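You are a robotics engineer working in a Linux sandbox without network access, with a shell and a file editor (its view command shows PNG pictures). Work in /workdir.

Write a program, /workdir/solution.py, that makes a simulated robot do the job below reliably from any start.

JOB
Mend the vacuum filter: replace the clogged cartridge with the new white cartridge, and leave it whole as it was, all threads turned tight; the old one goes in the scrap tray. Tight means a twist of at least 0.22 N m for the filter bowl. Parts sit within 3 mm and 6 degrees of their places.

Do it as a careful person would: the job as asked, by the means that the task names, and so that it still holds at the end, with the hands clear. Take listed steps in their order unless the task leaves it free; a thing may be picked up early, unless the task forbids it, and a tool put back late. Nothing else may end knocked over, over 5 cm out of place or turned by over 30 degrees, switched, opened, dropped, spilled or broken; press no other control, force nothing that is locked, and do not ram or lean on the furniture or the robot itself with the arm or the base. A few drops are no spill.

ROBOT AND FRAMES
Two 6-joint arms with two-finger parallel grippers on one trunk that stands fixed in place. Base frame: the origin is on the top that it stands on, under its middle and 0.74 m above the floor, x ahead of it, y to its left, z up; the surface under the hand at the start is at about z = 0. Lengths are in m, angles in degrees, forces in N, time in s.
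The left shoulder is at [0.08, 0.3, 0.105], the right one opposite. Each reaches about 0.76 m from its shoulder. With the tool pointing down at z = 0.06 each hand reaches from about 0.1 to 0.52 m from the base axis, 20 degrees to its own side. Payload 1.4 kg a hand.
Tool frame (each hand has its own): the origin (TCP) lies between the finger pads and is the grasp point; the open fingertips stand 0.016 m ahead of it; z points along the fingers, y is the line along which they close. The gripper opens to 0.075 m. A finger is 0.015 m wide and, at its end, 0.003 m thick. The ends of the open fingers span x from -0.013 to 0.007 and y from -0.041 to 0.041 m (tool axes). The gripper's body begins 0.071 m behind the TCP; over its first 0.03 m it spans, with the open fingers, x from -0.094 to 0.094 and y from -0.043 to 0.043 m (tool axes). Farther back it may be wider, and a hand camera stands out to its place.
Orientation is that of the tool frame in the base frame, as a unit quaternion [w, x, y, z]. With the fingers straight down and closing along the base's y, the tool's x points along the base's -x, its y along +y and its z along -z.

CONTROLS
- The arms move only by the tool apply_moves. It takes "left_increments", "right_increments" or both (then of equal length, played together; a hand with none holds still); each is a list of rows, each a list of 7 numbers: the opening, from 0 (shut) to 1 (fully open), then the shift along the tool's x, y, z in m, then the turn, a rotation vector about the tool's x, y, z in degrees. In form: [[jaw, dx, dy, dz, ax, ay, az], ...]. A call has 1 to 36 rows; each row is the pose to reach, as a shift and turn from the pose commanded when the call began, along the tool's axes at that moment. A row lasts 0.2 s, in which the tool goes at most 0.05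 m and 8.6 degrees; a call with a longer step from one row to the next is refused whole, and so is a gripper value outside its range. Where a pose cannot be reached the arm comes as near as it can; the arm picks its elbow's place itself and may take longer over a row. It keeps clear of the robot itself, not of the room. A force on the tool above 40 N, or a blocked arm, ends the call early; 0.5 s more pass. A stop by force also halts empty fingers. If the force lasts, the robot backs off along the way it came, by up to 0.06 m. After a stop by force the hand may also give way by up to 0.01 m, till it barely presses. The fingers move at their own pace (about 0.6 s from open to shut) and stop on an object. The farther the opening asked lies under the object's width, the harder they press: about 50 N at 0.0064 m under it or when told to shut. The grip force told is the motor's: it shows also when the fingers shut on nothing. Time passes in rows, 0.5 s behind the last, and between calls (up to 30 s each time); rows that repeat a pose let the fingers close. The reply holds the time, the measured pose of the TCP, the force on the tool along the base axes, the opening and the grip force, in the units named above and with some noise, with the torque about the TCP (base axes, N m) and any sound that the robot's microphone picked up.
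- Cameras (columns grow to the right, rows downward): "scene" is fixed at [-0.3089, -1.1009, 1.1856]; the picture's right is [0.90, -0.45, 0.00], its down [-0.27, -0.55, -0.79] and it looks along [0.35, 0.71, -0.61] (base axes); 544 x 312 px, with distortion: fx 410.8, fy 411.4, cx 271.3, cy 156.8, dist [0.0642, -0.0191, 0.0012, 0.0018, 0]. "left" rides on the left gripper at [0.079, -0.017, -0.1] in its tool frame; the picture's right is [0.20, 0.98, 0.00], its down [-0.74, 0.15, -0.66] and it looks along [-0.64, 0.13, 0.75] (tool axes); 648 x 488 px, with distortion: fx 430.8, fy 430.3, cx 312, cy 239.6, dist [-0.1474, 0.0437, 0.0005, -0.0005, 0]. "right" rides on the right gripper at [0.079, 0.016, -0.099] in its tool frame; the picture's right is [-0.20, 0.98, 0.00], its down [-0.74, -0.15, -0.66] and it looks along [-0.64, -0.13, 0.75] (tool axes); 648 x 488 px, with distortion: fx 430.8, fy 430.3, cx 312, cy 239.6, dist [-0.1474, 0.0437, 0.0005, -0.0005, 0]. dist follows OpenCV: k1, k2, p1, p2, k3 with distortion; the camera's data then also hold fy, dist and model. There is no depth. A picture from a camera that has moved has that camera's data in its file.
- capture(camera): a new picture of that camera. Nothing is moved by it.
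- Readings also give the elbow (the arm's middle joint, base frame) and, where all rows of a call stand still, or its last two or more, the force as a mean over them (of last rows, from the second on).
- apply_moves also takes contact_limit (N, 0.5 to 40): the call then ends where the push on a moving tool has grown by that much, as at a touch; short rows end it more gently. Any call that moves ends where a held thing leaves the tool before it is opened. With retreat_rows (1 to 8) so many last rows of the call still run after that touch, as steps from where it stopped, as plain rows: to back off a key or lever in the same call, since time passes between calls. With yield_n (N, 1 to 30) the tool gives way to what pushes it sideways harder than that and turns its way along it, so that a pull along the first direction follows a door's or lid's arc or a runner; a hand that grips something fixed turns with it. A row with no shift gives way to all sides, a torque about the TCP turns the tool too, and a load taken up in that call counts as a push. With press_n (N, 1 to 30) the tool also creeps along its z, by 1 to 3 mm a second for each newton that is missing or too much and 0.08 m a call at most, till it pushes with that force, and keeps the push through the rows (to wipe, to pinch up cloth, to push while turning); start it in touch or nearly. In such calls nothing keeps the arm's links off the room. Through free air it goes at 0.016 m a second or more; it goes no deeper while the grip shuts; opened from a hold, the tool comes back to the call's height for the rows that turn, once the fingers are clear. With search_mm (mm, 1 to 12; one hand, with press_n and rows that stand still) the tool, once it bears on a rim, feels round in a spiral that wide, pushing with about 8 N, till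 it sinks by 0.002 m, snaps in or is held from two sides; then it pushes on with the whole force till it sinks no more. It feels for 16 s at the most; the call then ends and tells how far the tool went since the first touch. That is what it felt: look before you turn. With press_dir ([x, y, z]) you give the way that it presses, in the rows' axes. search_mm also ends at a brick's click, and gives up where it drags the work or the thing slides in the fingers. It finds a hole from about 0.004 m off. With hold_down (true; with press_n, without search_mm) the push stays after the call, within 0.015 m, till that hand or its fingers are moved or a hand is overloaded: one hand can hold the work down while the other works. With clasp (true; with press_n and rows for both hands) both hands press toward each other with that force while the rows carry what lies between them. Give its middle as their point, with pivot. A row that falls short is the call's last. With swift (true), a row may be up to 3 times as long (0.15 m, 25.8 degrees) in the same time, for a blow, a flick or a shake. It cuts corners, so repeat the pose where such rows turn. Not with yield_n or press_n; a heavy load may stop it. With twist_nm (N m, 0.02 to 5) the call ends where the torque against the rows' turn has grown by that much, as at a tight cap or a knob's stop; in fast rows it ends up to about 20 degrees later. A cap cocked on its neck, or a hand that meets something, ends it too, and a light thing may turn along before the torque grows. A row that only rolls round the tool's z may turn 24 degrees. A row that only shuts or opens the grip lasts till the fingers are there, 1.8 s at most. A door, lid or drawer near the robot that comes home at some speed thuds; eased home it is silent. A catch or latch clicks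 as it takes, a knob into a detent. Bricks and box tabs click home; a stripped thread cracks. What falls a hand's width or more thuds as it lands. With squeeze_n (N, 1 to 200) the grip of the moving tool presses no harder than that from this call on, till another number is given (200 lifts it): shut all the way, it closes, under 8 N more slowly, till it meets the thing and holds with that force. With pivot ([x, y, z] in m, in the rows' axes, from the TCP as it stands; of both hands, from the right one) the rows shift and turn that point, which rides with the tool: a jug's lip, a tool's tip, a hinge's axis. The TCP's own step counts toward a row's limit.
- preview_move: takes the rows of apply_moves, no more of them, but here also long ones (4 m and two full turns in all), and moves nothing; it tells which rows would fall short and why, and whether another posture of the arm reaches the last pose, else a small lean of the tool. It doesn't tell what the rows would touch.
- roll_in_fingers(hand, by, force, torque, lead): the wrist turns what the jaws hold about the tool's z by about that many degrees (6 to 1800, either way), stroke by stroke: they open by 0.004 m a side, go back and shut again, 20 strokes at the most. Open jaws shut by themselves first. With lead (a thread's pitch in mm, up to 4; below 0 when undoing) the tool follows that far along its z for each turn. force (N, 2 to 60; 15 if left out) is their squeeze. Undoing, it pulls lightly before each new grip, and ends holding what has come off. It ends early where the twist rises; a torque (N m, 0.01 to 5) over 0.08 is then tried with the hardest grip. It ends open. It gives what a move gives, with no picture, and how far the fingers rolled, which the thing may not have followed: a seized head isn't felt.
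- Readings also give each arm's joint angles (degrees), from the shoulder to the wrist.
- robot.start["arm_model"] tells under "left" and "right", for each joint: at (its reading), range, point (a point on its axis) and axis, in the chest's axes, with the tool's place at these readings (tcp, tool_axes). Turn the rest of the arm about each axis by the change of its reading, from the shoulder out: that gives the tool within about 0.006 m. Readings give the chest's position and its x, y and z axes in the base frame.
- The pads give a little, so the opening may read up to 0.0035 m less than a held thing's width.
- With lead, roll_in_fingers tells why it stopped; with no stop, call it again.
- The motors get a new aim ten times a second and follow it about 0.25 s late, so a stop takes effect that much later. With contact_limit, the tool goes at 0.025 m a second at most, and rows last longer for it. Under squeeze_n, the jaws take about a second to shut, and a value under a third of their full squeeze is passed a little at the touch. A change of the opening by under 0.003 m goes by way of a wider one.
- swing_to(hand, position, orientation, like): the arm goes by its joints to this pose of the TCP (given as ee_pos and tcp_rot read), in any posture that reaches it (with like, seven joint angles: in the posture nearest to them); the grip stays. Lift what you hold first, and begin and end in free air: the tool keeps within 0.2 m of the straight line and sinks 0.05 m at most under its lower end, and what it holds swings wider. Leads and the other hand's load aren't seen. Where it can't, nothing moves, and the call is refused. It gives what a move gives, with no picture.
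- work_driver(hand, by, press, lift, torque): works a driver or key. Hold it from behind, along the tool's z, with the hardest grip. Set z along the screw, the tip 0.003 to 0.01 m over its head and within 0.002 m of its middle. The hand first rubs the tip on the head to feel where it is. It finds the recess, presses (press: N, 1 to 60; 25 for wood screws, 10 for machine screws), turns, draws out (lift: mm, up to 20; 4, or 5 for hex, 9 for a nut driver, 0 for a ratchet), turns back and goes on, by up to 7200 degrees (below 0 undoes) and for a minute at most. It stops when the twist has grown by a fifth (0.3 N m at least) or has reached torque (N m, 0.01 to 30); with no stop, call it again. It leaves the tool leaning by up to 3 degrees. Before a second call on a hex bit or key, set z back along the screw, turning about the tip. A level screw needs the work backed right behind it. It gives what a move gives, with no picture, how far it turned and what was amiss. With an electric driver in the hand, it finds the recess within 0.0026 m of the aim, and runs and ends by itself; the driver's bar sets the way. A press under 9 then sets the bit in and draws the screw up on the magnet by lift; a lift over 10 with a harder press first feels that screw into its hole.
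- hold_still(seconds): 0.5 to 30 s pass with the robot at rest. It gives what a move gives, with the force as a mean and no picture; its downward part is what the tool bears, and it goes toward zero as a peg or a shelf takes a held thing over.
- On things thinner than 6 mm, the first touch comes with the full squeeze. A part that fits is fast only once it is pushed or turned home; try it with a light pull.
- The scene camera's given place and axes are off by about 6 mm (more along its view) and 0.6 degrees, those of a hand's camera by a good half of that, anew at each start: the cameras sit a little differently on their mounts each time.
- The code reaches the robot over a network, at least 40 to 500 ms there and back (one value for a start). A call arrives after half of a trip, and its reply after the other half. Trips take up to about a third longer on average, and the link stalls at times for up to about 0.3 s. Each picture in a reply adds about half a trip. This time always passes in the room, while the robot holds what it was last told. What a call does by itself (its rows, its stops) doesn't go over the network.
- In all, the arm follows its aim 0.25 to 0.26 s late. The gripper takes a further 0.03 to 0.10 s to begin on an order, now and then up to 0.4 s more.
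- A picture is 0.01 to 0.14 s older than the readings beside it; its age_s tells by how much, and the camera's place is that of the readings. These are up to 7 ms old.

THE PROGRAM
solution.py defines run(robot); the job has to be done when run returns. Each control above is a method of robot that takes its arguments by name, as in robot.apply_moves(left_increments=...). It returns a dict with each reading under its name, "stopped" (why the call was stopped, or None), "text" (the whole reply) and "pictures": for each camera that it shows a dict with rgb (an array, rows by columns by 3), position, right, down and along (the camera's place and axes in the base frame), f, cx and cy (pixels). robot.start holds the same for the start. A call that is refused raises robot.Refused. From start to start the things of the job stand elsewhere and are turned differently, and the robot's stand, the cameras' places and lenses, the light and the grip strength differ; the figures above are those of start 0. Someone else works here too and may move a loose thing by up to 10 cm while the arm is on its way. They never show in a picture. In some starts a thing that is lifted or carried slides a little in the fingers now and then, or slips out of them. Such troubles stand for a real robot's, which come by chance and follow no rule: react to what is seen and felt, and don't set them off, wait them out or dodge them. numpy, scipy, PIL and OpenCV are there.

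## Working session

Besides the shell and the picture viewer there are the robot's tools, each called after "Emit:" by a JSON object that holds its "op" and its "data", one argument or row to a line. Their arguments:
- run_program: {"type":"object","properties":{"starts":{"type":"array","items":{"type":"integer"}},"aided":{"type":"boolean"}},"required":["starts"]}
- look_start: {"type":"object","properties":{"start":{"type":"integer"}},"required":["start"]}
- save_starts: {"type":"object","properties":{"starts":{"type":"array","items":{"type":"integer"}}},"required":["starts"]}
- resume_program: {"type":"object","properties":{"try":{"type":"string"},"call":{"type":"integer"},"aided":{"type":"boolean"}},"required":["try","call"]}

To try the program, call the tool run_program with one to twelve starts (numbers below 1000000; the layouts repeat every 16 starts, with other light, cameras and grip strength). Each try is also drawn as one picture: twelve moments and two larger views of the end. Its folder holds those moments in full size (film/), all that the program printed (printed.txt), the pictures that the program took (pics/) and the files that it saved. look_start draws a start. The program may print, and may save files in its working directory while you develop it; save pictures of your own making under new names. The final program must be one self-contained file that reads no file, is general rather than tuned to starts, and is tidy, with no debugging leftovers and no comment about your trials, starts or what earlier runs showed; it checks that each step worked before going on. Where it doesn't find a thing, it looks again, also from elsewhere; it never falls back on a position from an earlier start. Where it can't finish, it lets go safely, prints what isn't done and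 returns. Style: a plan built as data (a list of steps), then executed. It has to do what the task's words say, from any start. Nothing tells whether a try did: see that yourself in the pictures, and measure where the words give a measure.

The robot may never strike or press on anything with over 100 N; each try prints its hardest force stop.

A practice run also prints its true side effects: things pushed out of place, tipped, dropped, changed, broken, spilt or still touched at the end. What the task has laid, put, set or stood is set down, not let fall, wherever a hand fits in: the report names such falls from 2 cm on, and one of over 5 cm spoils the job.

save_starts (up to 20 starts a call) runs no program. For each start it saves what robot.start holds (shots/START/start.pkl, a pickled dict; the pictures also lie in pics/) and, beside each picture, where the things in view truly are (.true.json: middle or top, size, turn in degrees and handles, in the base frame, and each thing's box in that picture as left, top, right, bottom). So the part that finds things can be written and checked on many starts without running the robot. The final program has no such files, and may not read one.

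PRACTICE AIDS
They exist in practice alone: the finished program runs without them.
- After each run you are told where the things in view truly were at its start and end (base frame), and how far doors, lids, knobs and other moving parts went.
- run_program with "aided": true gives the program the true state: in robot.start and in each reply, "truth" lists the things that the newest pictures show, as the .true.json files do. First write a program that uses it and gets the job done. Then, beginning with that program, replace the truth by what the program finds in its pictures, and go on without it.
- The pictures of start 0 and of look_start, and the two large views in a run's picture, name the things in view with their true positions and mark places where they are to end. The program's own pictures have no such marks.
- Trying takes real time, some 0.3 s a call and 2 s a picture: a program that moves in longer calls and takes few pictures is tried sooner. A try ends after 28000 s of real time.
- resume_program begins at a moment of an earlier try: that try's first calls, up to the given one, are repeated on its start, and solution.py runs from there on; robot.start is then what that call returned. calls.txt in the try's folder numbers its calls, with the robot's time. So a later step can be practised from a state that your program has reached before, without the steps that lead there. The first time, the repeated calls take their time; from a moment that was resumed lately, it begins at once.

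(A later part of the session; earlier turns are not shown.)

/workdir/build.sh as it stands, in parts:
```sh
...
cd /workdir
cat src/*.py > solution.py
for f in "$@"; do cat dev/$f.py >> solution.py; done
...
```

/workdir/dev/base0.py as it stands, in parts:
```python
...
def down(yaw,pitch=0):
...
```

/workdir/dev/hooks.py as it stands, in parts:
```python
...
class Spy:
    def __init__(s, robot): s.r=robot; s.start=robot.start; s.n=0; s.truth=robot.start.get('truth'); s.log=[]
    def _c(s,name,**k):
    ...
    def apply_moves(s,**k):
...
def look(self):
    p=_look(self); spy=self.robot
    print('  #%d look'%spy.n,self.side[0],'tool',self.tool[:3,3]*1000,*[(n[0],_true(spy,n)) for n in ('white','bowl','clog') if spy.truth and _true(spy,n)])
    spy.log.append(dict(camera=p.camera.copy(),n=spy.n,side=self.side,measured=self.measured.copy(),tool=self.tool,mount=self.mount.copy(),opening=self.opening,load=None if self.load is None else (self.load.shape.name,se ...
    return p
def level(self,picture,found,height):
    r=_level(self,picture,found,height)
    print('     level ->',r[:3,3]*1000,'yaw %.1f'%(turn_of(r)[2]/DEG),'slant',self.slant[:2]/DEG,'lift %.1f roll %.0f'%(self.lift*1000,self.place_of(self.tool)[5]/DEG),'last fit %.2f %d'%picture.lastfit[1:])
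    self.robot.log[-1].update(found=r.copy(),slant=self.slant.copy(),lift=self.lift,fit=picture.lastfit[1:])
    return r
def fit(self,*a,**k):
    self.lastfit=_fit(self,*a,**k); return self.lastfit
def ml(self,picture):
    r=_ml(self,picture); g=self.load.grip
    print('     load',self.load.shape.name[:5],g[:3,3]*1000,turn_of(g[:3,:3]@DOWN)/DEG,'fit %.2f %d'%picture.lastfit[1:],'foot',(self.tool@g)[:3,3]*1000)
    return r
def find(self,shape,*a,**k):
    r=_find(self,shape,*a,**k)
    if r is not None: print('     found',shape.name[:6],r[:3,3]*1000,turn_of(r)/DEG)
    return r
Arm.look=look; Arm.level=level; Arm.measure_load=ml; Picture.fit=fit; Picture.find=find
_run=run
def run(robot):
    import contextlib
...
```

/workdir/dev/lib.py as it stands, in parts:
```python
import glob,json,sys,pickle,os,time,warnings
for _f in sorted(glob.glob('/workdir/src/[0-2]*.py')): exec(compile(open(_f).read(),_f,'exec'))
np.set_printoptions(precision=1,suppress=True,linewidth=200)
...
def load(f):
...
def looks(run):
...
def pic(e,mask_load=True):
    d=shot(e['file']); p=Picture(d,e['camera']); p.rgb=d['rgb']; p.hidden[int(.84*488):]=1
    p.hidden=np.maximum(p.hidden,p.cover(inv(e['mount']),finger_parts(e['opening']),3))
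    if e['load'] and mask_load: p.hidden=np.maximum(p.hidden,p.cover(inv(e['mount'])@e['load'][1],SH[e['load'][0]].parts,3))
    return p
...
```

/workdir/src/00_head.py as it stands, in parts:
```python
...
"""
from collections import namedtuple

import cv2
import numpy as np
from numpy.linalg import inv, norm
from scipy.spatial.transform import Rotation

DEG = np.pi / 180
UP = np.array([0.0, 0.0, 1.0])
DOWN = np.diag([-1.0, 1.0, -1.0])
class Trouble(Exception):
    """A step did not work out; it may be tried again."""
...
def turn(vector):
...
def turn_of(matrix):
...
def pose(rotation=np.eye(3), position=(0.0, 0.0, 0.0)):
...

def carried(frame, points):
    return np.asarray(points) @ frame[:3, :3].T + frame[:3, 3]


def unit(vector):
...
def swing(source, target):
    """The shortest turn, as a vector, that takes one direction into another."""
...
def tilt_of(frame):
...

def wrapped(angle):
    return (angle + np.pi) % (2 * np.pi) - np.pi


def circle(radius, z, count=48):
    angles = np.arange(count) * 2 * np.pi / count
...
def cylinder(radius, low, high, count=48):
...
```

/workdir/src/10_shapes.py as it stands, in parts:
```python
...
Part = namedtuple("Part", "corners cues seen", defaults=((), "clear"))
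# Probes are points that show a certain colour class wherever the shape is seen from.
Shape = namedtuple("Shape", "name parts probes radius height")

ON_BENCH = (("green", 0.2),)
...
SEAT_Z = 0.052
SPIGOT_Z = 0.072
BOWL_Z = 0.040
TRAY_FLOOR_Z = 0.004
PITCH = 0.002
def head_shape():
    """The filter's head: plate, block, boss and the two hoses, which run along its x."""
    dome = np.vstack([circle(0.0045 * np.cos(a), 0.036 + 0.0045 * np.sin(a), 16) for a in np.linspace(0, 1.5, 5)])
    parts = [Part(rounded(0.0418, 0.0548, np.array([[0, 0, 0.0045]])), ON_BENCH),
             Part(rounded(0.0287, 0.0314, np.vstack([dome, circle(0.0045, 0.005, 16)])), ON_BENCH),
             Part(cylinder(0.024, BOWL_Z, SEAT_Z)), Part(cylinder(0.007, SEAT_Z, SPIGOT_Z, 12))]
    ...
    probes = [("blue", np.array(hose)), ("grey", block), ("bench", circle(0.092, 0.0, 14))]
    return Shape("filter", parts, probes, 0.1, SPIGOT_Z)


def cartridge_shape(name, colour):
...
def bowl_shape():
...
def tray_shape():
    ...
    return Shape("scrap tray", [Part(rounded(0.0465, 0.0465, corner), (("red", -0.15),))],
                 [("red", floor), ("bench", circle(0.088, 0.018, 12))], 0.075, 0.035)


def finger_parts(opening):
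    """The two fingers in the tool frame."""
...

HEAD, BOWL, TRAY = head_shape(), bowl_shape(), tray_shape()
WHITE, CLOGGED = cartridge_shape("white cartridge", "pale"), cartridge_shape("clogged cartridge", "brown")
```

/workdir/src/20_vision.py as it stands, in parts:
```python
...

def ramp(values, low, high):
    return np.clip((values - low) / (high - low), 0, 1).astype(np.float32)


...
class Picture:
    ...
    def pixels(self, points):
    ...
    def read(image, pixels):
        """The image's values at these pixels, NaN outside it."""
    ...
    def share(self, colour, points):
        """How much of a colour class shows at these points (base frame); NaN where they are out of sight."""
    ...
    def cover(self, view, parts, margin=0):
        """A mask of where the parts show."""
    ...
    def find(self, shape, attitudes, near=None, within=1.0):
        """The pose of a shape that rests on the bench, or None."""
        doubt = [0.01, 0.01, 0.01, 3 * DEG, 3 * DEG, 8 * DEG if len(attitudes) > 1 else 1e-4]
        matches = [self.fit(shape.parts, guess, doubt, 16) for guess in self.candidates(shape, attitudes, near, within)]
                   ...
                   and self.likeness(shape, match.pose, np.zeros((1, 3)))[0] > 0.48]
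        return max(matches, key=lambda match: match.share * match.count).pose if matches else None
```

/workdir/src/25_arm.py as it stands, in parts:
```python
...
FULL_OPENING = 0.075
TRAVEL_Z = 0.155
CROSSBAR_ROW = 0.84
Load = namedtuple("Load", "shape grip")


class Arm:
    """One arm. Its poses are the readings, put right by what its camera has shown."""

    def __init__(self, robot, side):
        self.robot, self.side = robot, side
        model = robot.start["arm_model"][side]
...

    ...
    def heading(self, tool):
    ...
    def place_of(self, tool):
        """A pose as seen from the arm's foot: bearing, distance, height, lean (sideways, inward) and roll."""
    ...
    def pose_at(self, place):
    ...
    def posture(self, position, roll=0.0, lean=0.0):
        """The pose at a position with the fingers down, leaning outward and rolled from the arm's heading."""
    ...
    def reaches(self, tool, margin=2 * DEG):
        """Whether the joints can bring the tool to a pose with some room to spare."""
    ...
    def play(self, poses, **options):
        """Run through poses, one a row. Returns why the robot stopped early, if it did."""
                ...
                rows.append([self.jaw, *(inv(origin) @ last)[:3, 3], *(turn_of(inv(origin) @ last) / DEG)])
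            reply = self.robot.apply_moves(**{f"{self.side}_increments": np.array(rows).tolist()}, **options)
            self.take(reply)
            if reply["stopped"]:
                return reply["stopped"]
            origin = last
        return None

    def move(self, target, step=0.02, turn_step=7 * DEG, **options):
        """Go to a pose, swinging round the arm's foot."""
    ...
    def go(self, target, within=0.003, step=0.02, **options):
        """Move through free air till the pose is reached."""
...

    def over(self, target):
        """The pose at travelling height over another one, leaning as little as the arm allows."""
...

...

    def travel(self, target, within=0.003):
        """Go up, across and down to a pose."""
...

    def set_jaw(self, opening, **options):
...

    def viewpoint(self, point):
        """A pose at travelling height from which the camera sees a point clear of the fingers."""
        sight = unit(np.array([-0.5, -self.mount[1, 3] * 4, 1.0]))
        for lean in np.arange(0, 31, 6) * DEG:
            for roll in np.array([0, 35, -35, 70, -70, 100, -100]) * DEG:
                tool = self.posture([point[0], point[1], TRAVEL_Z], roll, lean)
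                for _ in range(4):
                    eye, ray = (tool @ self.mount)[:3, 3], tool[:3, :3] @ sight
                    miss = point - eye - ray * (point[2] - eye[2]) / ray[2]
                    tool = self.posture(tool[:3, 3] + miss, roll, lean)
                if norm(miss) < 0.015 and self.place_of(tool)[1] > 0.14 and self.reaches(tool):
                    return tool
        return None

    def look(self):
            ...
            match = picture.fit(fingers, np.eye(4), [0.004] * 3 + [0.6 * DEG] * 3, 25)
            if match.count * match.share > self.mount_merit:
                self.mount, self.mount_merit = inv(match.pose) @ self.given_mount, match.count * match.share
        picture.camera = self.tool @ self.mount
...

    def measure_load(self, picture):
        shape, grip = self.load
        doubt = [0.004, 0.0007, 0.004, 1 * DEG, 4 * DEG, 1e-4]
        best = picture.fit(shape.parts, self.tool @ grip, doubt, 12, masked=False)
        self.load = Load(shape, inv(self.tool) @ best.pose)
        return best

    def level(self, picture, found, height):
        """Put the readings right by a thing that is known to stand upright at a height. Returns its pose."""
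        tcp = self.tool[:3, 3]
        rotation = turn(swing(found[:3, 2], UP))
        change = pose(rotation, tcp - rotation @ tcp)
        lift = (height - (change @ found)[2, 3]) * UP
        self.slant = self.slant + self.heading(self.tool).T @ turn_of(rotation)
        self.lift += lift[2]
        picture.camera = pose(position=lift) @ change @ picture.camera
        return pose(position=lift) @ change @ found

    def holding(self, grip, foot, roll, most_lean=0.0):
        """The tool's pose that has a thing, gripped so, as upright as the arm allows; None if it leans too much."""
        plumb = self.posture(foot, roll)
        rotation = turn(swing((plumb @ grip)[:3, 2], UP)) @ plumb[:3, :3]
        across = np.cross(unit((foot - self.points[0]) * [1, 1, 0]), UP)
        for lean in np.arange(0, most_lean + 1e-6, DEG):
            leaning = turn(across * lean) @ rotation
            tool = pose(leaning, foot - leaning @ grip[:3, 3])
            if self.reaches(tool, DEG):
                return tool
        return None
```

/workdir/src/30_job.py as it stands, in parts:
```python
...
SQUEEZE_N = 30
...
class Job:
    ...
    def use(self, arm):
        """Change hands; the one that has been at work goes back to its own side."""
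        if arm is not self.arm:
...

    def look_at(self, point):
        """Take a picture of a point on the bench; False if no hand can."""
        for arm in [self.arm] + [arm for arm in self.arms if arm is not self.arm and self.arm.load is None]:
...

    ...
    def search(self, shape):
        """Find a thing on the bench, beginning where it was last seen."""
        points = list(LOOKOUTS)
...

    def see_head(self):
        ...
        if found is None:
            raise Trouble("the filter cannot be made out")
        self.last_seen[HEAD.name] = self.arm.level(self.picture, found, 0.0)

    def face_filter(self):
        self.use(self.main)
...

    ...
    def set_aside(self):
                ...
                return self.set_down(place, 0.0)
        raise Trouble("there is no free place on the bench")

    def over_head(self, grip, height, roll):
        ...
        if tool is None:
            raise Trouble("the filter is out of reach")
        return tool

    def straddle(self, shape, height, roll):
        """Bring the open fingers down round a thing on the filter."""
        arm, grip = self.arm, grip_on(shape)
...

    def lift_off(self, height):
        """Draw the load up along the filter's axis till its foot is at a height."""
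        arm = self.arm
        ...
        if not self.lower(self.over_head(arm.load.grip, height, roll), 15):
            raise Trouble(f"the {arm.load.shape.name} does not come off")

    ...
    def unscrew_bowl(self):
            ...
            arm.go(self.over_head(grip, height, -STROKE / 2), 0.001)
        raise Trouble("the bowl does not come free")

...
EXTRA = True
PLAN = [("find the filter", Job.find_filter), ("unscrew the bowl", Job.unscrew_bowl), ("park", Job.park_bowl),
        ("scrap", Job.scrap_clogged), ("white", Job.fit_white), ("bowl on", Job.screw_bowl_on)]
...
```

View /tmp/m.png

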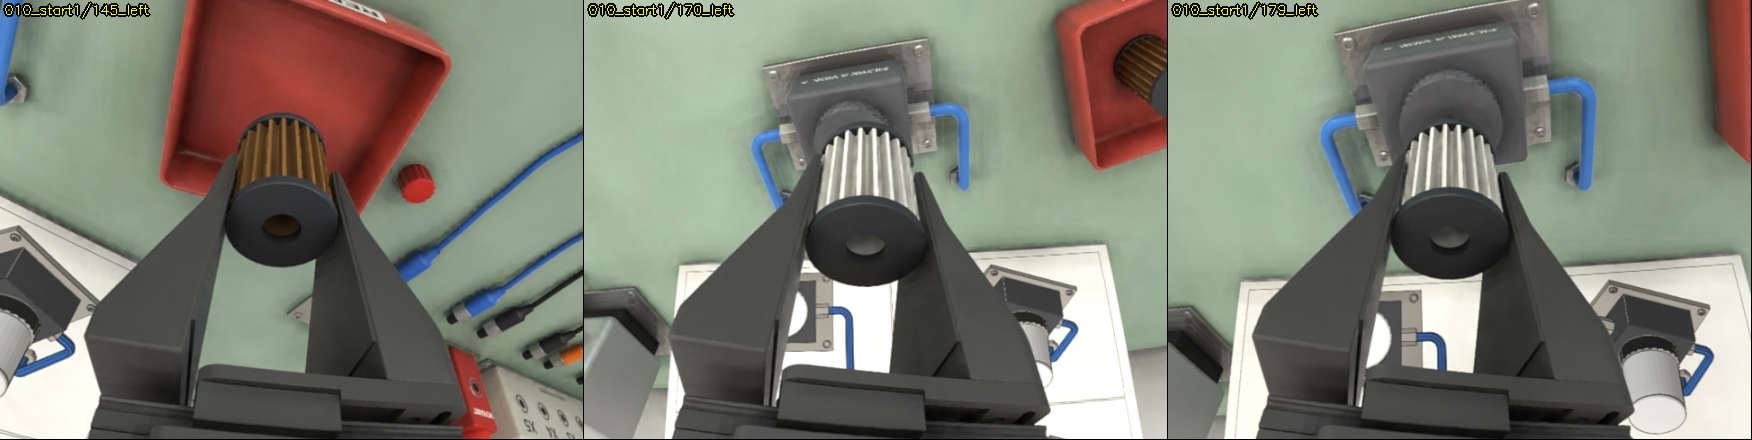

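```bash
cd /workdir; cp -r src /tmp/src_v1; python - <<'EOF'
s=open('src/00_head.py').read()
s=s.replace("from scipy.spatial.transform import Rotation","from scipy.spatial import ConvexHull\nfrom scipy.spatial.transform import Rotation")
s=s.replace('''def carried(frame''','''def raised(frame, height):
    return pose(position=height * UP) @ frame


def spun(angle):
    return pose(turn(angle * UP))


def carried(frame''')
s=s.replace('''def wrapped(angle):
    return (angle + np.pi) % (2 * np.pi) - np.pi


''','')
open('src/00_head.py','w').write(s)

s=open('src/10_shapes.py').read()
s=s.replace('''# Probes are points that show a certain colour class wherever the shape is seen from.
Shape = namedtuple("Shape", "name parts probes radius height")
''','''# A shape is a thing in one of the ways that it can rest. Probes are points that show a certain colour class wherever
# it is seen from; `yaws` are the turns at which it looks different; `body` is the thing's upright frame within it.
Shape = namedtuple("Shape", "name parts probes radius height yaws body", defaults=([0], np.eye(4)))
Placed = namedtuple("Placed", "shape pose")
''')
s=s.replace('probes, 0.1, SPIGOT_Z)','probes, 0.1, SPIGOT_Z, range(0, 360, 12))')
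s=s.replace('0.075, 0.035)','0.075, 0.035, range(0, 90, 15))')
a=s.index('HEAD, BOWL, TRAY = ')
s=s[:a]+'''def hand_points(opening):
    """Points all over the fingers, the front of the gripper's body and the camera, in the tool frame."""
    fingers = [np.linspace(part.corners[:, None], part.corners[None], 5).reshape(-1, 3) for part in finger_parts(opening)]
    x, y = np.meshgrid(np.linspace(-0.094, 0.094, 13), np.linspace(-0.08, 0.08, 11))
    body = np.c_[x.ravel(), y.ravel(), np.full(x.size, -0.071)]
    return np.unique(np.vstack([*fingers, body, circle(0.025, -0.09, 8) + [0.08, 0, 0]]).round(4), axis=0)


def gap_to(placed, points):
    """How near the points come to a thing; below zero where they are inside it."""
    local = carried(inv(placed.pose), points)
    walls = [ConvexHull(part.corners, qhull_options="QJ").equations for part in placed.shape.parts]
    return min((local @ wall[:, :3].T + wall[:, 3]).max(axis=1).min() for wall in walls)


def toppled(shape, body, height, yaws, probes):
    parts = [part._replace(corners=carried(body, part.corners)) for part in shape.parts if part.seen in ("clear", "all")]
    return Shape(shape.name, parts, probes, shape.radius, height, yaws, body)


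def lying(shape, colour):
    """A round thing on its side, its top toward x."""
    half, radius = shape.height / 2, shape.radius
    body = pose(turn([0, 90 * DEG, 0]), [-half, 0, radius])
    middle = np.array([[x, y, 1.6 * radius] for x in (-0.4 * half, 0, 0.4 * half) for y in (-radius / 2, 0, radius / 2)])
    around = np.array([[x, y, radius] for x in (-half, 0, half) for y in (-radius - 0.012, radius + 0.012)])
    end = carried(body, circle(0.8 * radius, 0.002, 10))
    return toppled(shape, body, 2 * radius, range(0, 360, 15), [(colour, middle), ("bench", around), ("dark", end)])


def upended(shape):
    body = pose(DOWN, shape.height * UP)
    return toppled(shape, body, shape.height, [0], [(colour, carried(body, probes)) for colour, probes in shape.probes])


HEAD, BOWL, TRAY = head_shape(), bowl_shape(), tray_shape()
WHITE, CLOGGED = cartridge_shape("white cartridge", "pale"), cartridge_shape("clogged cartridge", "brown")
# The ways in which each thing can rest; each is a quarter turn farther from upright than the one before it.
RESTING = {HEAD.name: [HEAD], TRAY.name: [TRAY], BOWL.name: [BOWL, lying(BOWL, "haze"), upended(BOWL)],
           WHITE.name: [WHITE, lying(WHITE, "pale")], CLOGGED.name: [CLOGGED, lying(CLOGGED, "brown")]}

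'''
open('src/10_shapes.py','w').write(s)

s=open('src/20_vision.py').read()
s=s.replace('''        """The pose of a shape that rests on the bench, or None."""''','''        """The match of a shape that rests on the bench, or None."""''')
s=s.replace("return max(matches, key=lambda match: match.share * match.count).pose if matches else None","return max(matches, key=merit_of, default=None)")
s=s.replace('''def ramp(''','''def merit_of(match):
    return match.share * match.count


def ramp(''')
s=s.replace("8 * DEG if len(attitudes) > 1 else 1e-4]","8 * DEG if len(shape.yaws) > 1 else 1e-4]")
open('src/20_vision.py','w').write(s)

s=open('src/25_arm.py').read()
s=s.replace('''    def __init__(self, robot, side):
        self.robot, self.side = robot, side''','''    def __init__(self, robot, side, seen):
        self.robot, self.side, self.seen = robot, side, seen''')
s=s.replace('''            reply = self.robot.apply_moves(**{f"{self.side}_increments": np.array(rows).tolist()}, **options)
            self.take(reply)
''','''            try:
                reply = self.robot.apply_moves(**{f"{self.side}_increments": np.array(rows).tolist()}, **options)
            except self.robot.Refused as refusal:
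                raise Trouble(f"a move was refused: {refusal}") from refusal
            self.take(reply)
            if self.load is not None and self.opening < 2 * self.load.shape.radius - 0.006:
                raise Trouble(f"the {self.unload().name} has slipped out of the fingers")
''')
a=s.index("    def over(self"); b=s.index("    def travel(")
s=s[:a]+'''    def eased(self, tool, most_lean, pivot=None):
        """The pose, leant outward about a point no farther than the arm needs in order to reach it."""
        pivot = tool[:3, 3] if pivot is None else pivot
        across = np.cross(unit((pivot - self.points[0]) * [1, 1, 0]), UP)
        for lean in np.arange(0, most_lean + 1e-6, DEG):
            leaning = pose(turn(across * lean), pivot - turn(across * lean) @ pivot) @ tool
            if self.reaches(leaning, DEG):
                return leaning
        raise Trouble(f"the {self.side} arm does not reach that far")

    def over(self, target):
        """The pose at travelling height over another one."""
        place = self.place_of(target)
        return self.eased(self.pose_at([place[0], place[1], TRAVEL_Z, 0, 0, place[5]]), 45 * DEG)

    def rise(self):
        if self.tool[2, 3] < TRAVEL_Z - 0.008:
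            self.go(self.over(self.tool), 0.008)

'''+s[b:]
s=s.replace('''    def viewpoint(self, point):''','''    def unload(self):
        """Note where the load has left the hand. Returns its shape."""
        (shape, grip), self.load = self.load, None
        self.seen[shape.name] = Placed(shape, self.tool @ grip)
        return shape

    def viewpoint(self, point):''')
s=s.replace('''        sight = unit(np.array([-0.5, -self.mount[1, 3] * 4, 1.0]))
        for lean in np.arange(0, 31, 6) * DEG:
            for roll in np.array([0, 35, -35, 70, -70, 100, -100]) * DEG:
                tool = self.posture([point[0], point[1], TRAVEL_Z], roll, lean)
                for _ in range(4):
                    eye, ray = (tool @ self.mount)[:3, 3], tool[:3, :3] @ sight
                    miss = point - eye - ray * (point[2] - eye[2]) / ray[2]
                    tool = self.posture(tool[:3, 3] + miss, roll, lean)
                if norm(miss) < 0.015 and self.place_of(tool)[1] > 0.14 and self.reaches(tool):
                    return tool
        return None
''','''        for ahead, lean, roll in product((0.5, 0.3), range(0, 31, 6), (0, 35, -35, 70, -70, 100, -100)):
            sight = np.array([-ahead, -self.mount[1, 3] * 4, 1.0])
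            tool = self.posture([point[0], point[1], TRAVEL_Z], roll * DEG, lean * DEG)
            for _ in range(5):
                eye, ray = (tool @ self.mount)[:3, 3], tool[:3, :3] @ sight
                miss = point - eye - ray * (point[2] - eye[2]) / ray[2]
                tool = self.posture(tool[:3, 3] + 0.8 * miss, roll * DEG, lean * DEG)
            if norm(miss) < 0.015 and self.place_of(tool)[1] > 0.11 and self.reaches(tool):
                return tool
        return None
''')
s=s.replace('''            if match.count * match.share > self.mount_merit:
                self.mount, self.mount_merit = inv(match.pose) @ self.given_mount, match.count * match.share''','''            if merit_of(match) > self.mount_merit:
                self.mount, self.mount_merit = inv(match.pose) @ self.given_mount, merit_of(match)''')
a=s.index("    def measure_load(")
s=s[:a]+'''    def measure_load(self, picture):
        """Find how the load sits in the fingers, in which it may have slid down."""
        shape, grip = self.load
        doubt = [0.004, 0.0007, 0.004, 1 * DEG, 4 * DEG, 1e-4]
        best = max((picture.fit(shape.parts, raised(self.tool @ grip, -slide), doubt, 12, masked=False)
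                    for slide in (0.0, 0.005, 0.01, 0.015)), key=merit_of)
        self.load = Load(shape, inv(self.tool) @ best.pose)

    def level(self, picture, found):
        """Put the readings right by a shape that is known to rest on the bench. Returns its pose."""
        tcp = self.tool[:3, 3]
        rotation = turn(swing(found[:3, 2], UP))
        change = pose(rotation, tcp - rotation @ tcp)
        lift = -(change @ found)[2, 3]
        self.slant = self.slant + self.heading(self.tool).T @ turn_of(rotation)
        self.lift += lift
        picture.camera = raised(change, lift) @ picture.camera
        return raised(change, lift) @ found

    def holding(self, grip, foot, roll):
        """The tool's pose that has a shape, gripped so, upright on a point."""
        plumb = self.posture(foot, roll)
        rotation = turn(swing((plumb @ grip)[:3, 2], UP)) @ plumb[:3, :3]
        return pose(rotation, foot - rotation @ grip[:3, 3])

    def lower(self, target, force, slack=0.003):
        """Go to a pose gently; a touch on the way ends it. Tells whether the pose was reached."""
        for _ in range(3):
            if not self.move(target, 0.004, contact_limit=force) or norm((target - self.tool)[:3, 3]) < slack:
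                return True
        return False

    def shut_on(self, shape, grip):
        self.set_jaw(0, squeeze_n=SQUEEZE_N)
        if abs(self.opening - 2 * shape.radius + 0.0015) > 0.004:
            self.set_jaw(2 * shape.radius + FINGER_ROOM)
            raise Trouble(f"the fingers did not close on the {shape.name}")
        self.load = Load(shape, grip)

    def let_go(self):
        self.set_jaw(2 * self.unload().radius + FINGER_ROOM)

'''
s=s.replace("CROSSBAR_ROW = 0.84\n","CROSSBAR_ROW = 0.84\nFINGER_ROOM = 0.018\nSQUEEZE_N = 30\n")
open('src/25_arm.py','w').write(s)
s=open('src/00_head.py').read()
s=s.replace("from collections import namedtuple\n","from collections import namedtuple\nfrom itertools import product\n")
open('src/00_head.py','w').write(s)
EOF
rm src/30_job.py
cat > src/30_lookout.py <<'EOF'
# -------------------------------------------------------------------------------------------------------- looking

LOOKOUTS = [(0.28, 0.16), (0.24, 0.0), (0.27, 0.34), (0.38, 0.05), (0.17, 0.12), (0.3, -0.15), (0.15, -0.08),
            (0.4, 0.25), (0.42, -0.12), (0.2, -0.25), (0.2, 0.42), (0.16, 0.24)]


class Lookout:
    """Finds the things with the hands' cameras and remembers where each was last seen."""

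    def __init__(self, robot):
        self.seen = {}
        self.arms = [Arm(robot, "left", self.seen), Arm(robot, "right", self.seen)]
        self.arm = self.main = self.arms[0]
        self.picture = None

    @property
    def axis(self):
        return self.seen[HEAD.name].pose[:3, 3]

    def use(self, arm):
        """Change hands; the one that has been at work goes back to its own side."""
        if arm is not self.arm:
            self.arm.rise()
            self.arm.go(self.arm.over(self.arm.pose_at([0, 0.24, 0, 0, 0, 0])), 0.01, 0.03)
            self.arm = arm

    def look_at(self, point):
        """Take a picture of a point on the bench; False if no hand can."""
        for arm in [self.arm] + [arm for arm in self.arms if arm is not self.arm and self.arm.load is None]:
            viewpoint = arm.viewpoint(np.r_[point[:2], 0.02])
            if viewpoint is not None:
                self.use(arm)
                arm.travel(viewpoint, 0.01)
                self.picture = arm.look()
                return True
        return False

    def spot(self, thing):
        """Whether the last picture shows a thing on the bench, whichever way it rests."""
        for shape in RESTING[thing.name]:
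            match = self.picture.find(shape, [spun(yaw * DEG) for yaw in shape.yaws])
            if match is not None:
                self.seen[thing.name] = Placed(shape, match.pose)
                return True
        return False

    def search(self, thing):
        """Find a thing on the bench, beginning where it was last seen."""
        points = list(LOOKOUTS)
        if thing.name in self.seen:
            last = self.seen[thing.name].pose[:2, 3]
            points = [last] + sorted(points, key=lambda point: norm(point - last))
        for point in points:
            if self.look_at(point):
                for other in (WHITE, TRAY):
                    if other is not thing and other.name not in self.seen:
                        self.spot(other)
                if self.spot(thing):
                    return self.seen[thing.name]
        raise Trouble(f"the {thing.name} is nowhere to be seen")

    def follow(self, thing, screens=()):
        """Take a picture from here and put a thing's place and the arm's readings right by it; False if it is gone."""
        self.picture = self.arm.look()
        shape, last = self.seen[thing.name]
        doubt = [0.004, 0.004, 0.003, 1.2 * DEG, 1.2 * DEG, 2 * DEG if len(shape.yaws) > 1 else 1e-4]
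        match = self.picture.fit(shape.parts + list(screens), last, doubt, 14)
        if match.share < 0.6 or match.count < 40:
            match = self.picture.find(shape, [pose(last[:3, :3])], last[:3, 3], 0.03)
        if match is not None:
            self.seen[thing.name] = Placed(shape, self.arm.level(self.picture, match.pose))
        return match is not None

    def see_head(self):
        if not self.follow(HEAD, [Part(cylinder(BOWL.radius, SEAT_Z, BOWL_Z + BOWL.height))]):
            raise Trouble("the filter cannot be made out")

    def face_filter(self):
        self.use(self.main)
        if not self.look_from(self.axis):
            raise Trouble("the filter is out of reach")

    def height_on_filter(self, thing):
        """How high a thing's foot was last seen on the filter; None if it is not there."""
        foot = self.seen[thing.name].pose[:3, 3] if thing.name in self.seen else np.zeros(3)
        return foot[2] if foot[2] > 0.03 and norm((foot - self.axis)[:2]) < 0.012 else None

    def match_on_filter(self, thing, heights):
        """The best match of a thing on the filter in the last picture, or None if its colours are not there."""
        doubt = [0.001, 0.001, 0.003, 1.5 * DEG, 1.5 * DEG, 1e-4]
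        match = max((self.picture.fit(thing.parts, pose(position=self.axis + height * UP), doubt, 8)
                     for height in heights), key=merit_of)
        colour, probes = thing.probes[thing is not BOWL]
        shown = np.nan_to_num(self.picture.share(colour, carried(match.pose, probes))).mean()
        return match if match.share > 0.35 and match.count > 50 and shown > 0.25 else None

    def survey(self):
        """Look at the filter and note what is on it. A cartridge under the bowl stays as it was last seen."""
        self.use(self.main)
        viewpoint = self.arm.viewpoint(self.axis + 0.02 * UP)
        if viewpoint is None:
            raise Trouble("the filter is out of reach")
        self.arm.travel(viewpoint, 0.005)
        self.see_head()
        for thing, heights in ((BOWL, (BOWL_Z, BOWL_Z + 0.006)), (CLOGGED, (SEAT_Z,)), (WHITE, (SEAT_Z,))):
            match = self.match_on_filter(thing, heights)
            if match is not None:
                self.seen[thing.name] = Placed(thing, match.pose)
                if thing is BOWL:
                    return
            elif self.height_on_filter(thing) is not None:
                self.seen[thing.name] = Placed(thing, pose(position=self.axis))

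EOF
python - <<'EOF'
s=open('/workdir/src/30_lookout.py').read()
a=s.index("    def face_filter"); b=s.index("    def height_on_filter")
open('/workdir/src/30_lookout.py','w').write(s[:a]+s[b:])
EOF
cat > src/40_handling.py <<'EOF'
# ------------------------------------------------------------------------------------------------------- handling

ROLLS = np.arange(-100, 101, 20) * DEG
HOVER = 0.032
SLANTED = 45 * DEG


def grip_on(shape, lean=0.0):
    """Where a shape's foot lies in the tool frame when it is gripped from above, or from a side at a lean."""
    on_side = len(shape.yaws) > 1
    tcp = [0.01 * (lean > 0), 0, max(shape.radius, 0.025)] if on_side else [0, 0, max(shape.height - 0.032, 0.03)]
    return inv(pose(turn([0, lean, 0]) @ DOWN, tcp))


class Handling(Lookout):
    """Picks things up from the bench and sets them down."""

    def hindrance(self, arm, tool, shape, grip):
        """How little room the open hand has round a shape at a pose; infinite where the arm does not get there."""
        above = raised(tool, shape.height + HOVER - tool[2, 3])
        place = arm.place_of(above)
        if not (arm.reaches(tool) and (arm.reaches(above) or arm.reaches(arm.pose_at(place - [0, 0, 0, 0, 8 * DEG, 0])))):
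            return np.inf
        hand = carried(tool, hand_points(2 * shape.radius + FINGER_ROOM))
        gap = min([gap_to(placed, hand) for name, placed in self.seen.items() if name != shape.name], default=1.0)
        low = hand[hand[:, 2] < 0.045]
        own = self.picture.cover(inv(self.picture.camera) @ tool @ grip, shape.parts, 3)
        free = np.where(self.picture.read(own, self.picture.pixels(low)) > 0.5, np.nan, self.picture.share("bench", low))
        return 1 - np.nan_to_num(free, nan=0.85).mean() + 40 * max(0.0, 0.012 - gap) + 0.03 * abs(place[5])

    def best_grasp(self, arm, thing, lean):
        """The hindrance, the tool's pose and the grip of an arm's easiest grasp on a thing where it was last seen."""
        shape, found = self.seen[thing.name]
        grip = grip_on(shape, lean)
        if len(shape.yaws) == 1:
            frames = [arm.posture(found[:3, 3] * [1, 1, 0], roll) @ pose(DOWN) for roll in np.r_[ROLLS, -140 * DEG, np.pi]]
        else:
            yaw = np.arctan2(found[1, 0], found[0, 0])
            ends = (0,) if thing is BOWL else (0, np.pi)
            frames = [pose(position=found[:3, 3] * [1, 1, 0]) @ spun(yaw + end) for end in ends]
        grips = [grip] if shape is thing else [grip, spun(np.pi) @ grip]
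        grasps = [(frame @ inv(grip), grip) for frame, grip in product(frames, grips)]
        return min(((self.hindrance(arm, tool, shape, grip), tool, grip) for tool, grip in grasps), key=lambda g: g[0])

    def take(self, thing, tool, grip):
        """Go down round a thing, guided by the camera, grip it and lift it."""
        arm, shape = self.arm, self.seen[thing.name].shape
        self.seen[thing.name] = Placed(shape, tool @ grip)
        arm.set_jaw(2 * shape.radius + FINGER_ROOM)
        arm.travel(arm.eased(raised(tool, shape.height + HOVER - tool[2, 3]), 20 * DEG))
        for _ in range(5):
            if not self.follow(thing):
                raise Trouble(f"the {thing.name} is no longer where it was")
            found = self.seen[thing.name].pose
            target = arm.eased(found @ inv(grip), 6 * DEG)
            if norm((inv(arm.tool) @ target)[:3, 3] * [1, 1, 0.6]) < 0.002:
                break
            if arm.tool[2, 3] > shape.height + 0.016:
                arm.go(arm.eased(raised(target, shape.height + 0.02 - target[2, 3]), 12 * DEG), 0.002)
            if not arm.lower(target, 12):
                raise Trouble(f"something is in the way of the fingers beside the {thing.name}")
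        else:
            raise Trouble(f"the fingers do not get round the {thing.name}")
        arm.shut_on(shape, pose(position=[0, -(inv(arm.tool) @ found)[1, 3], 0]) @ inv(arm.tool) @ found)
        arm.go(arm.eased(raised(arm.tool, 0.04), 12 * DEG), 0.01, 0.01)
        self.picture = arm.look()

    def pick_up(self, thing, upright=True):
        """Get a thing from the bench into the main hand; it is first brought nearer or stood up where it must be."""
        other = next(arm for arm in self.arms if arm is not self.main)
        for _ in range(7):
            shape = self.search(thing).shape
            ways = RESTING[thing.name]
            fallen = upright and shape is not thing
            for arm, lean, most in [(self.main, SLANTED, 0.4)] * fallen + [(self.main, 0.0, 99), (other, 0.0, 99)]:
                hindrance, tool, grip = self.best_grasp(arm, thing, lean)
                if hindrance < most:
                    break
            else:
                raise Trouble(f"the {thing.name} is out of reach")
            if arm is not self.arm:
                self.use(arm)
                continue
            self.take(thing, tool, grip)
            if arm is self.main and not fallen:
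                return
            if lean:
                righted = ways[[way is shape for way in ways].index(True) - 1]
                arm.load = Load(righted, arm.load.grip @ shape.body @ inv(righted.body))
            self.set_aside()
            self.use(self.main)
        raise Trouble(f"the {thing.name} cannot be got hold of")

    def best_roll(self, foot, rolls=ROLLS):
        """The hindrance and the roll with which the load is most easily set down on a point."""
        arm, (shape, grip) = self.arm, self.arm.load
        return min((self.hindrance(arm, arm.holding(grip, foot, roll), shape, grip), roll) for roll in rolls)

    def hover(self, foot, roll):
        self.arm.travel(self.arm.eased(raised(self.arm.holding(self.arm.load.grip, foot, roll), 0.05), 20 * DEG))

    def set_down(self, foot, roll):
        """Lower the load from over a point till it stands there, let go and draw the hand up."""
        arm = self.arm
        target = arm.holding(arm.load.grip, foot, roll)
        arm.go(arm.eased(raised(target, 0.014), 8 * DEG, foot), step=0.01)
        if not arm.lower(arm.eased(raised(target, -0.007), 6 * DEG, foot), 9, 0.011):
            raise Trouble(f"something is in the way under the {arm.load.shape.name}")
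        clear = arm.load.shape.height + HOVER + foot[2]
        arm.let_go()
        arm.go(arm.eased(raised(arm.tool, clear - arm.tool[2, 3]), 20 * DEG), 0.008)

    def free_places(self):
        """Places that the last picture shows to be clear all round, the best first."""
        x, y = np.meshgrid(np.arange(0.15, 0.4, 0.02), np.arange(-0.15, 0.3, 0.02))
        places = np.c_[x.ravel(), y.ravel(), np.zeros(x.size)]
        for arm in {self.arm, self.main}:
            distance = norm((places - arm.points[0])[:, :2], axis=1)
            places = places[(distance > 0.17) & (distance < (0.36 if self.arm is self.main else 0.41))]
        around = np.vstack([circle(radius, 0.0, int(500 * radius)) for radius in np.arange(0.006, 0.06, 0.008)])
        taken = np.nan_to_num(1 - self.picture.share("bench", places[:, None] + around), nan=0.03).mean(axis=1)
        cost = taken + 0.02 * norm(places - self.axis, axis=1)
        for name, placed in self.seen.items():
            if name != self.arm.load.shape.name:
                cost += 0.6 * np.maximum(0.15 - norm((places - placed.pose[:3, 3])[:, :2], axis=1), 0)
        return [places[index] for index in cost.argsort()[:6] if taken[index] < 0.022]

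    def set_aside(self):
        """Set the load down on a free place. A thing on its side is laid across the arm, where it can be stood up."""
        shape = self.arm.load.shape
        rolls = ROLLS if len(shape.yaws) == 1 or tilt_of(self.arm.load.grip @ pose(DOWN)) > SLANTED / 2 else ROLLS[[1, -2]]
        for point in [(0.2, 0.04 if self.arm is self.main else -0.02)] + LOOKOUTS:
            for place in self.free_places() if self.look_at(point) else []:
                hindrance, roll = self.best_roll(place, rolls)
                if hindrance < 0.4:
                    self.hover(place, roll)
                    self.picture = self.arm.look()
                    return self.set_down(place, roll)
        raise Trouble("there is no free place on the bench")

EOF
cat > src/50_job.py <<'EOF'
# ------------------------------------------------------------------------------------------------------------ job

STROKE = 160 * DEG
TIGHT_NM = 0.5


class Job(Handling):
    """The work on the filter. Each step goes by what was last seen, so that it can be taken again."""

    def on_axis(self, grip, height, roll=0.0):
        """The tool's pose that has a thing, gripped so, on the filter's axis with its foot at a height."""
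        foot = self.axis + height * UP
        return self.arm.eased(self.arm.holding(grip, foot, roll), 12 * DEG, foot)

    def load_height(self):
        return (self.arm.tool @ self.arm.load.grip)[2, 3]

    def roll(self):
        return self.arm.place_of(self.arm.tool)[5]

    def straddle(self, thing, height):
        """Bring the open fingers down round a thing on the filter."""
        arm, grip = self.arm, grip_on(thing)
        arm.set_jaw(2 * thing.radius + FINGER_ROOM)
        arm.travel(self.on_axis(grip, height + thing.height + 0.026 - grip[2, 3]))
        self.see_head()
        if not arm.lower(self.on_axis(grip, height), 12):
            raise Trouble(f"something is in the way of the fingers beside the {thing.name}")
        self.see_head()

    def grip_on_filter(self, thing, height, roll=0.0):
        """Shut the fingers that straddle a thing on the filter."""
        arm, grip = self.arm, grip_on(thing)
        arm.go(self.on_axis(grip, height, roll), 0.0015)
        arm.shut_on(thing, grip)
        sitting = carried(inv(arm.tool), self.axis + height * UP)
        arm.load = Load(thing, pose(DOWN, sitting * [1, 0, 1]))

    def centre_wrist(self, height):
        """Find how far the fingers stand off the wrist's axis, from where the filter seems to be at three rolls."""
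        arm, rows, places = self.arm, [], []
        for roll in (0, 55, -50):
            if roll:
                arm.go(self.on_axis(grip_on(BOWL), height, roll * DEG))
                self.see_head()
            rows.append(np.c_[np.eye(2), -arm.tool[:2, :2]])
            places.append(self.axis[:2])
        solution = np.linalg.lstsq(np.vstack(rows), np.concatenate(places), rcond=None)[0]
        self.seen[HEAD.name].pose[:2, 3] = solution[:2]
        arm.offset[:2] += solution[2:]

    def lift_off(self, height):
        """Draw the load up along the filter's axis till its foot is at a height."""
        arm = self.arm
        if not arm.lower(self.on_axis(arm.load.grip, height, self.roll()), 15):
            raise Trouble(f"the {arm.load.shape.name} does not come off")

    def unscrew(self):
        """Turn the straddled bowl back, stroke by stroke, till a light pull lifts it."""
        arm, height = self.arm, BOWL_Z + 0.003
        for _ in range(14):
            self.grip_on_filter(BOWL, height, -STROKE / 2)
            arm.move(self.on_axis(arm.load.grip, height + PITCH * STROKE / (2 * np.pi), STROKE / 2), turn_step=8 * DEG)
            before = arm.tool[2, 3]
            arm.move(raised(arm.tool, 0.005), 0.003)
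            if arm.tool[2, 3] - before > 0.003 and arm.force[2] > -12:
                return
            arm.let_go()
        raise Trouble("the bowl does not come free")

    def line_up(self, heights, within):
        """Bring the load down over the filter through these heights till the camera shows it on the axis."""
        arm = self.arm
        for height in heights:
            self.see_head()
            foot = arm.tool @ arm.load.grip
            if norm((foot[:3, 3] - self.axis)[:2]) < within and tilt_of(foot) < 1.5 * DEG and foot[2, 3] < heights[0] + 0.002:
                return
            arm.move(self.on_axis(arm.load.grip, height), 0.004, contact_limit=12)

    def fit_over(self, top, rest, within):
        """Lower the load over the top of a spigot or boss till it rests at a height; it is lifted again if it catches."""
        arm = self.arm
        for _ in range(5):
            self.line_up(top + np.array([0.007, 0.005, 0.004, 0.003]), within)
            arm.lower(self.on_axis(arm.load.grip, rest - 0.006), 9, 0.008)
            self.see_head()
            if self.load_height() < rest + 0.0025:
                return
            arm.move(self.on_axis(arm.load.grip, top + 0.012), 0.004)
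        raise Trouble(f"the {arm.load.shape.name} does not go on")

    def bring_over_filter(self, thing, height):
        self.pick_up(thing)
        self.arm.rise()
        self.arm.travel(self.on_axis(self.arm.load.grip, height))

    def proves_tight(self):
        """Turn the held bowl on in small steps till the wrist feels the twist of a tight thread."""
        arm = self.arm
        for _ in range(12):
            arm.play([arm.tool @ spun(1.5 * DEG)] * 2)
            if arm.torque[2] > TIGHT_NM:
                return True
        return False

    def recover(self):
        """Empty the hand safely and see how things stand."""
        self.free_hand()
        if HEAD.name in self.seen:
            self.survey()

    def free_hand(self):
        """Leave the load on the filter if it is on already, else set it aside; then draw the hand up."""
        arm = self.arm
        if arm.load is not None:
            foot = (arm.tool @ arm.load.grip)[:3, 3]
            top = SEAT_Z + WHITE.height if arm.load.shape is BOWL else SPIGOT_Z
            if norm((foot - self.axis)[:2]) < 0.008 and foot[2] < top - 0.006:
                arm.lower(self.on_axis(arm.load.grip, BOWL_Z, self.roll()), 9, 0.02)
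                arm.let_go()
            else:
                self.set_aside()
        elif arm.opening < 0.02:
            arm.rise()
            arm.set_jaw(FULL_OPENING)
        arm.rise()

    def find_filter(self):
        self.search(HEAD)
        self.main = min(self.arms, key=lambda arm: norm(arm.points[0] - self.axis))

    def bowl_is_on(self):
        self.survey()
        return self.height_on_filter(BOWL) is not None

    def take_bowl_off(self):
        if self.height_on_filter(BOWL) is not None:
            self.straddle(BOWL, BOWL_Z + 0.003)
            self.centre_wrist(BOWL_Z + 0.003)
            self.unscrew()
            self.lift_off(SEAT_Z + WHITE.height + 0.012)
            self.set_aside()

    def bowl_is_off(self):
        return not self.bowl_is_on()

    def scrap_clogged(self):
        arm = self.main
        if self.height_on_filter(CLOGGED) is not None:
            self.straddle(CLOGGED, SEAT_Z)
            self.grip_on_filter(CLOGGED, SEAT_Z)
            self.lift_off(SPIGOT_Z + 0.015)
        elif self.clogged_is_scrapped():
            return
        else:
            self.pick_up(CLOGGED, upright=False)
        for _ in range(3):
            floor = self.search(TRAY).pose[:3, 3] * [1, 1, 0] + TRAY_FLOOR_Z * UP
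            self.hover(floor, 0.0)
            if self.follow(TRAY):
                return self.set_down(self.seen[TRAY.name].pose[:3, 3] + TRAY_FLOOR_Z * UP, 0.0)
        raise Trouble("the scrap tray is not under the hand")

    def clogged_is_scrapped(self):
        inside = np.array(list(product(np.linspace(-0.04, 0.04, 17), np.linspace(-0.04, 0.04, 17), [0.025])))
        tray = self.search(TRAY).pose
        return np.nan_to_num(1 - self.picture.share("red", carried(tray, inside))).mean() > 0.08

    def fit_white(self):
        arm = self.main
        self.survey()
        if self.height_on_filter(WHITE) is None:
            self.bring_over_filter(WHITE, SPIGOT_Z + 0.02)
            self.fit_over(SPIGOT_Z, SEAT_Z, 0.0008)
        else:
            self.straddle(WHITE, SEAT_Z)
            self.grip_on_filter(WHITE, SEAT_Z)
        arm.lower(raised(arm.tool, -0.006), 15, 0.01)
        arm.let_go()

    def white_is_seated(self):
        self.survey()
        return abs((self.height_on_filter(WHITE) or 0.0) - SEAT_Z) < 0.002

    def put_bowl_on(self):
        arm, top = self.main, SEAT_Z + WHITE.height
        if self.height_on_filter(BOWL) is None:
            self.bring_over_filter(BOWL, top + 0.012)
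            self.line_up(top + np.array([0.008, 0.006, 0.005]), 0.002)
            if not arm.lower(self.on_axis(arm.load.grip, SEAT_Z + 0.014), 10):
                raise Trouble("the bowl does not go over the cartridge")
            self.fit_over(SEAT_Z, BOWL_Z + 0.006, 0.0008)
            arm.let_go()

    def tighten_bowl(self):
        arm, height = self.main, BOWL_Z + 0.003
        self.straddle(BOWL, height)
        for _ in range(14):
            self.grip_on_filter(BOWL, height, STROKE / 2)
            target = self.on_axis(arm.load.grip, height - PITCH * STROKE / (2 * np.pi), -STROKE / 2)
            tight = arm.move(target, turn_step=5 * DEG, press_n=4, twist_nm=0.3) and self.proves_tight()
            arm.let_go()
            if tight:
                return
        raise Trouble("the bowl does not get tight")

    def bowl_is_home(self):
        self.survey()
        return abs((self.height_on_filter(BOWL) or 0.0) - BOWL_Z) < 0.002


# ----------------------------------------------------------------------------------------------------------- plan

Step = namedtuple("Step", "aim action check")
ATTEMPTS = 6
PLAN = [Step("find the filter", Job.find_filter, Job.bowl_is_on),
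        Step("unscrew the bowl and set it aside", Job.take_bowl_off, Job.bowl_is_off),
        Step("put the clogged cartridge in the scrap tray", Job.scrap_clogged, Job.clogged_is_scrapped),
        Step("fit the white cartridge", Job.fit_white, Job.white_is_seated),
        Step("set the bowl on its thread", Job.put_bowl_on, Job.bowl_is_on),
        Step("screw the bowl tight", Job.tighten_bowl, Job.bowl_is_home)]


def carry_out(job, step):
    for attempt in range(ATTEMPTS):
        try:
            if attempt:
                job.recover()
            step.action(job)
            if step.check(job):
                return True
            print(f"{step.aim}: the picture does not show it done")
        except Trouble as trouble:
            print(f"{step.aim}: {trouble}")
    return False


def run(robot):
    job = Job(robot)
    for index, step in enumerate(PLAN):
        if not carry_out(job, step):
            print("Not done: " + "; ".join(left.aim for left in PLAN[index:]))
            job.free_hand()
            return
    print("The filter is mended.")
EOF
python - <<'EOF'
s=open('/workdir/dev/hooks.py').read()
s=s.replace("s.start=robot.start;","s.start=robot.start; s.Refused=robot.Refused;")
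s=s.replace("def level(self,picture,found,height):\n    r=_level(self,picture,found,height)","def level(self,picture,found):\n    r=_level(self,picture,found)")
s=s.replace("self.load.grip.copy()),truth","self.load.grip.copy(),[w is self.load.shape for w in RESTING[self.load.shape.name]].index(True)),truth")
s=s.replace("""    r=_ml(self,picture); g=self.load.grip
""","""    picture.fits=[]; r=_ml(self,picture); g=self.load.grip; picture.lastfit=max(picture.fits,key=merit_of)
""")
s=s.replace("self.lastfit=_fit(self,*a,**k); return","self.lastfit=_fit(self,*a,**k); self.__dict__.setdefault('fits',[]).append(self.lastfit); return")
s=s.replace("if r is not None: print('     found',shape.name[:6],r[:3,3]*1000,turn_of(r)/DEG)","if r is not None: print('     found',shape.name[:6],'h%.0f'%(shape.body[2,3]*1000),r.pose[:3,3]*1000,turn_of(r.pose)/DEG,'%.2f %d'%r[1:])")
s=s.replace("_run=run\n","""def _wrap(cls,name,fmt):
    f=getattr(cls,name)
    def g(self,*a,**k):
        r=f(self,*a,**k); print('    ',name,fmt(self,a,r)); return r
    setattr(cls,name,g)
_wrap(Job,'match_on_filter',lambda s,a,r:(a[0].name[:5],r and '%.2f %d z%.1f'%(r.share,r.count,r.pose[2,3]*1000)))
_wrap(Job,'best_grasp',lambda s,a,r:'%s lean %.0f cost %.2f roll %.0f'%(a[0].side,a[2]/DEG,r[0],a[0].place_of(r[1])[5]/DEG))
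_wrap(Job,'best_roll',lambda s,a,r:'%s cost %.2f roll %.0f'%(a[0]*1000,r[0],r[1]/DEG))
_wrap(Job,'centre_wrist',lambda s,a,r:(s.arm.offset*1000,s.axis*1000))
_co=carry_out
def carry_out(job,step):
    print(' STEP',step.aim); return _co(job,step)
_run=run
""")
s=s.replace("[-2:])","[-6:])")
open('/workdir/dev/hooks.py','w').write(s)
s=open('/workdir/dev/lib.py').read()
s=s.replace("src/[0-2]*.py","src/*.py").replace("SH[e['load'][0]].parts","RESTING[e['load'][0]][(e['load']+(0,))[2]].parts")
open('/workdir/dev/lib.py','w').write(s)
EOF
./build.sh hooks; python - <<'EOF'
exec(open('dev/lib.py').read())
class R: start=pickle.load(open('shots/4/start.pkl','rb'))
j=Job(R); L=looks('010_start0'); e=L[1]; j.picture=pic(e); 
for th in (HEAD,TRAY,WHITE):
    t=time.time(); print(th.name,j.spot(th),time.time()-t)
j.seen[WHITE.name]=Placed(WHITE,pose(position=j.axis+[.073,-.035,0]))
t=time.time(); g=j.best_grasp(j.arm,WHITE,0.); print(g[0],j.arm.place_of(g[1]),time.time()-t,len(hand_points(.05)))
for roll in ROLLS: print('%.0f %.2f'%(roll/DEG,j.hindrance(j.arm,j.arm.holding(grip_on(WHITE),j.seen[WHITE.name].pose[:3,3],roll),WHITE,grip_on(WHITE))),end='; ')
for e in L:
    if e['n'] in (5,90,140,225):
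        j.picture=pic(e); j.seen[HEAD.name]=Placed(HEAD,e['found']); print(e['n'],[(lambda m:m and (round(m.share,2),m.count,round(m.pose[2,3],4)))(j.match_on_filter(t,h)) for t,h in ((BOWL,(.04,.046)),(CLOGGED,(.052,)),(WHITE,(.052,)))])
for p in ((.15,.2),(.16,.24),(.14,.27),(.13,-.07),(.3,.15),(.42,.0),(.34,-.15),(.26,.38),(.15,.05)):
    v=j.arm.viewpoint(np.r_[p,.02]); print(p,None if v is None else (j.arm.place_of(v)*[1/DEG,1e3,1e3,1/DEG,1/DEG,1/DEG]))
EOF
```

```text
1199 solution.py
filter True 0.69960618019104
scrap tray False 0.0812692642211914
white cartridge True 0.09055709838867188
0.3032099405378074 [-0.6  0.4  0.   0.  -0.   1.4] 0.0787045955657959 457
-100 0.50; -80 0.37; -60 0.46; -40 0.66; -20 0.80; 0 0.95; 20 1.00; 40 0.95; 60 0.37; 80 0.31; 100 0.41; 5 [(0.36, 62, np.float64(0.0363)), None, None]
90 [None, (0.79, 86, np.float64(0.0507)), None]
140 [None, None, (0.76, 82, np.float64(0.0496))]
225 [(0.66, 122, np.float64(0.0414)), None, (0.54, 58, np.float64(0.0527))]
(0.15, 0.2) [-47.5 143.2 155.    0.   -0.    0. ]
(0.16, 0.24) [-30.4 111.3 155.   -0.   -6.   -0. ]
(0.14, 0.27) None
(0.13, -0.07) [-79.2 321.4 155.    0.   -6.    0. ]
(0.3, 0.15) [-31.8 244.8 155.    0.   -0.   -0. ]
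(0.42, 0.0) [-39.8 394.5 155.   -0.  -12.   -0. ]
(0.34, -0.15) [-58.2 433.8 155.   -0.  -18.   -0. ]
(0.26, 0.38) [ 22.1 177.5 155.    0.   -0.    0. ]
(0.15, 0.05) [-70.  227.4 155.    0.   -0.    0. ]
```

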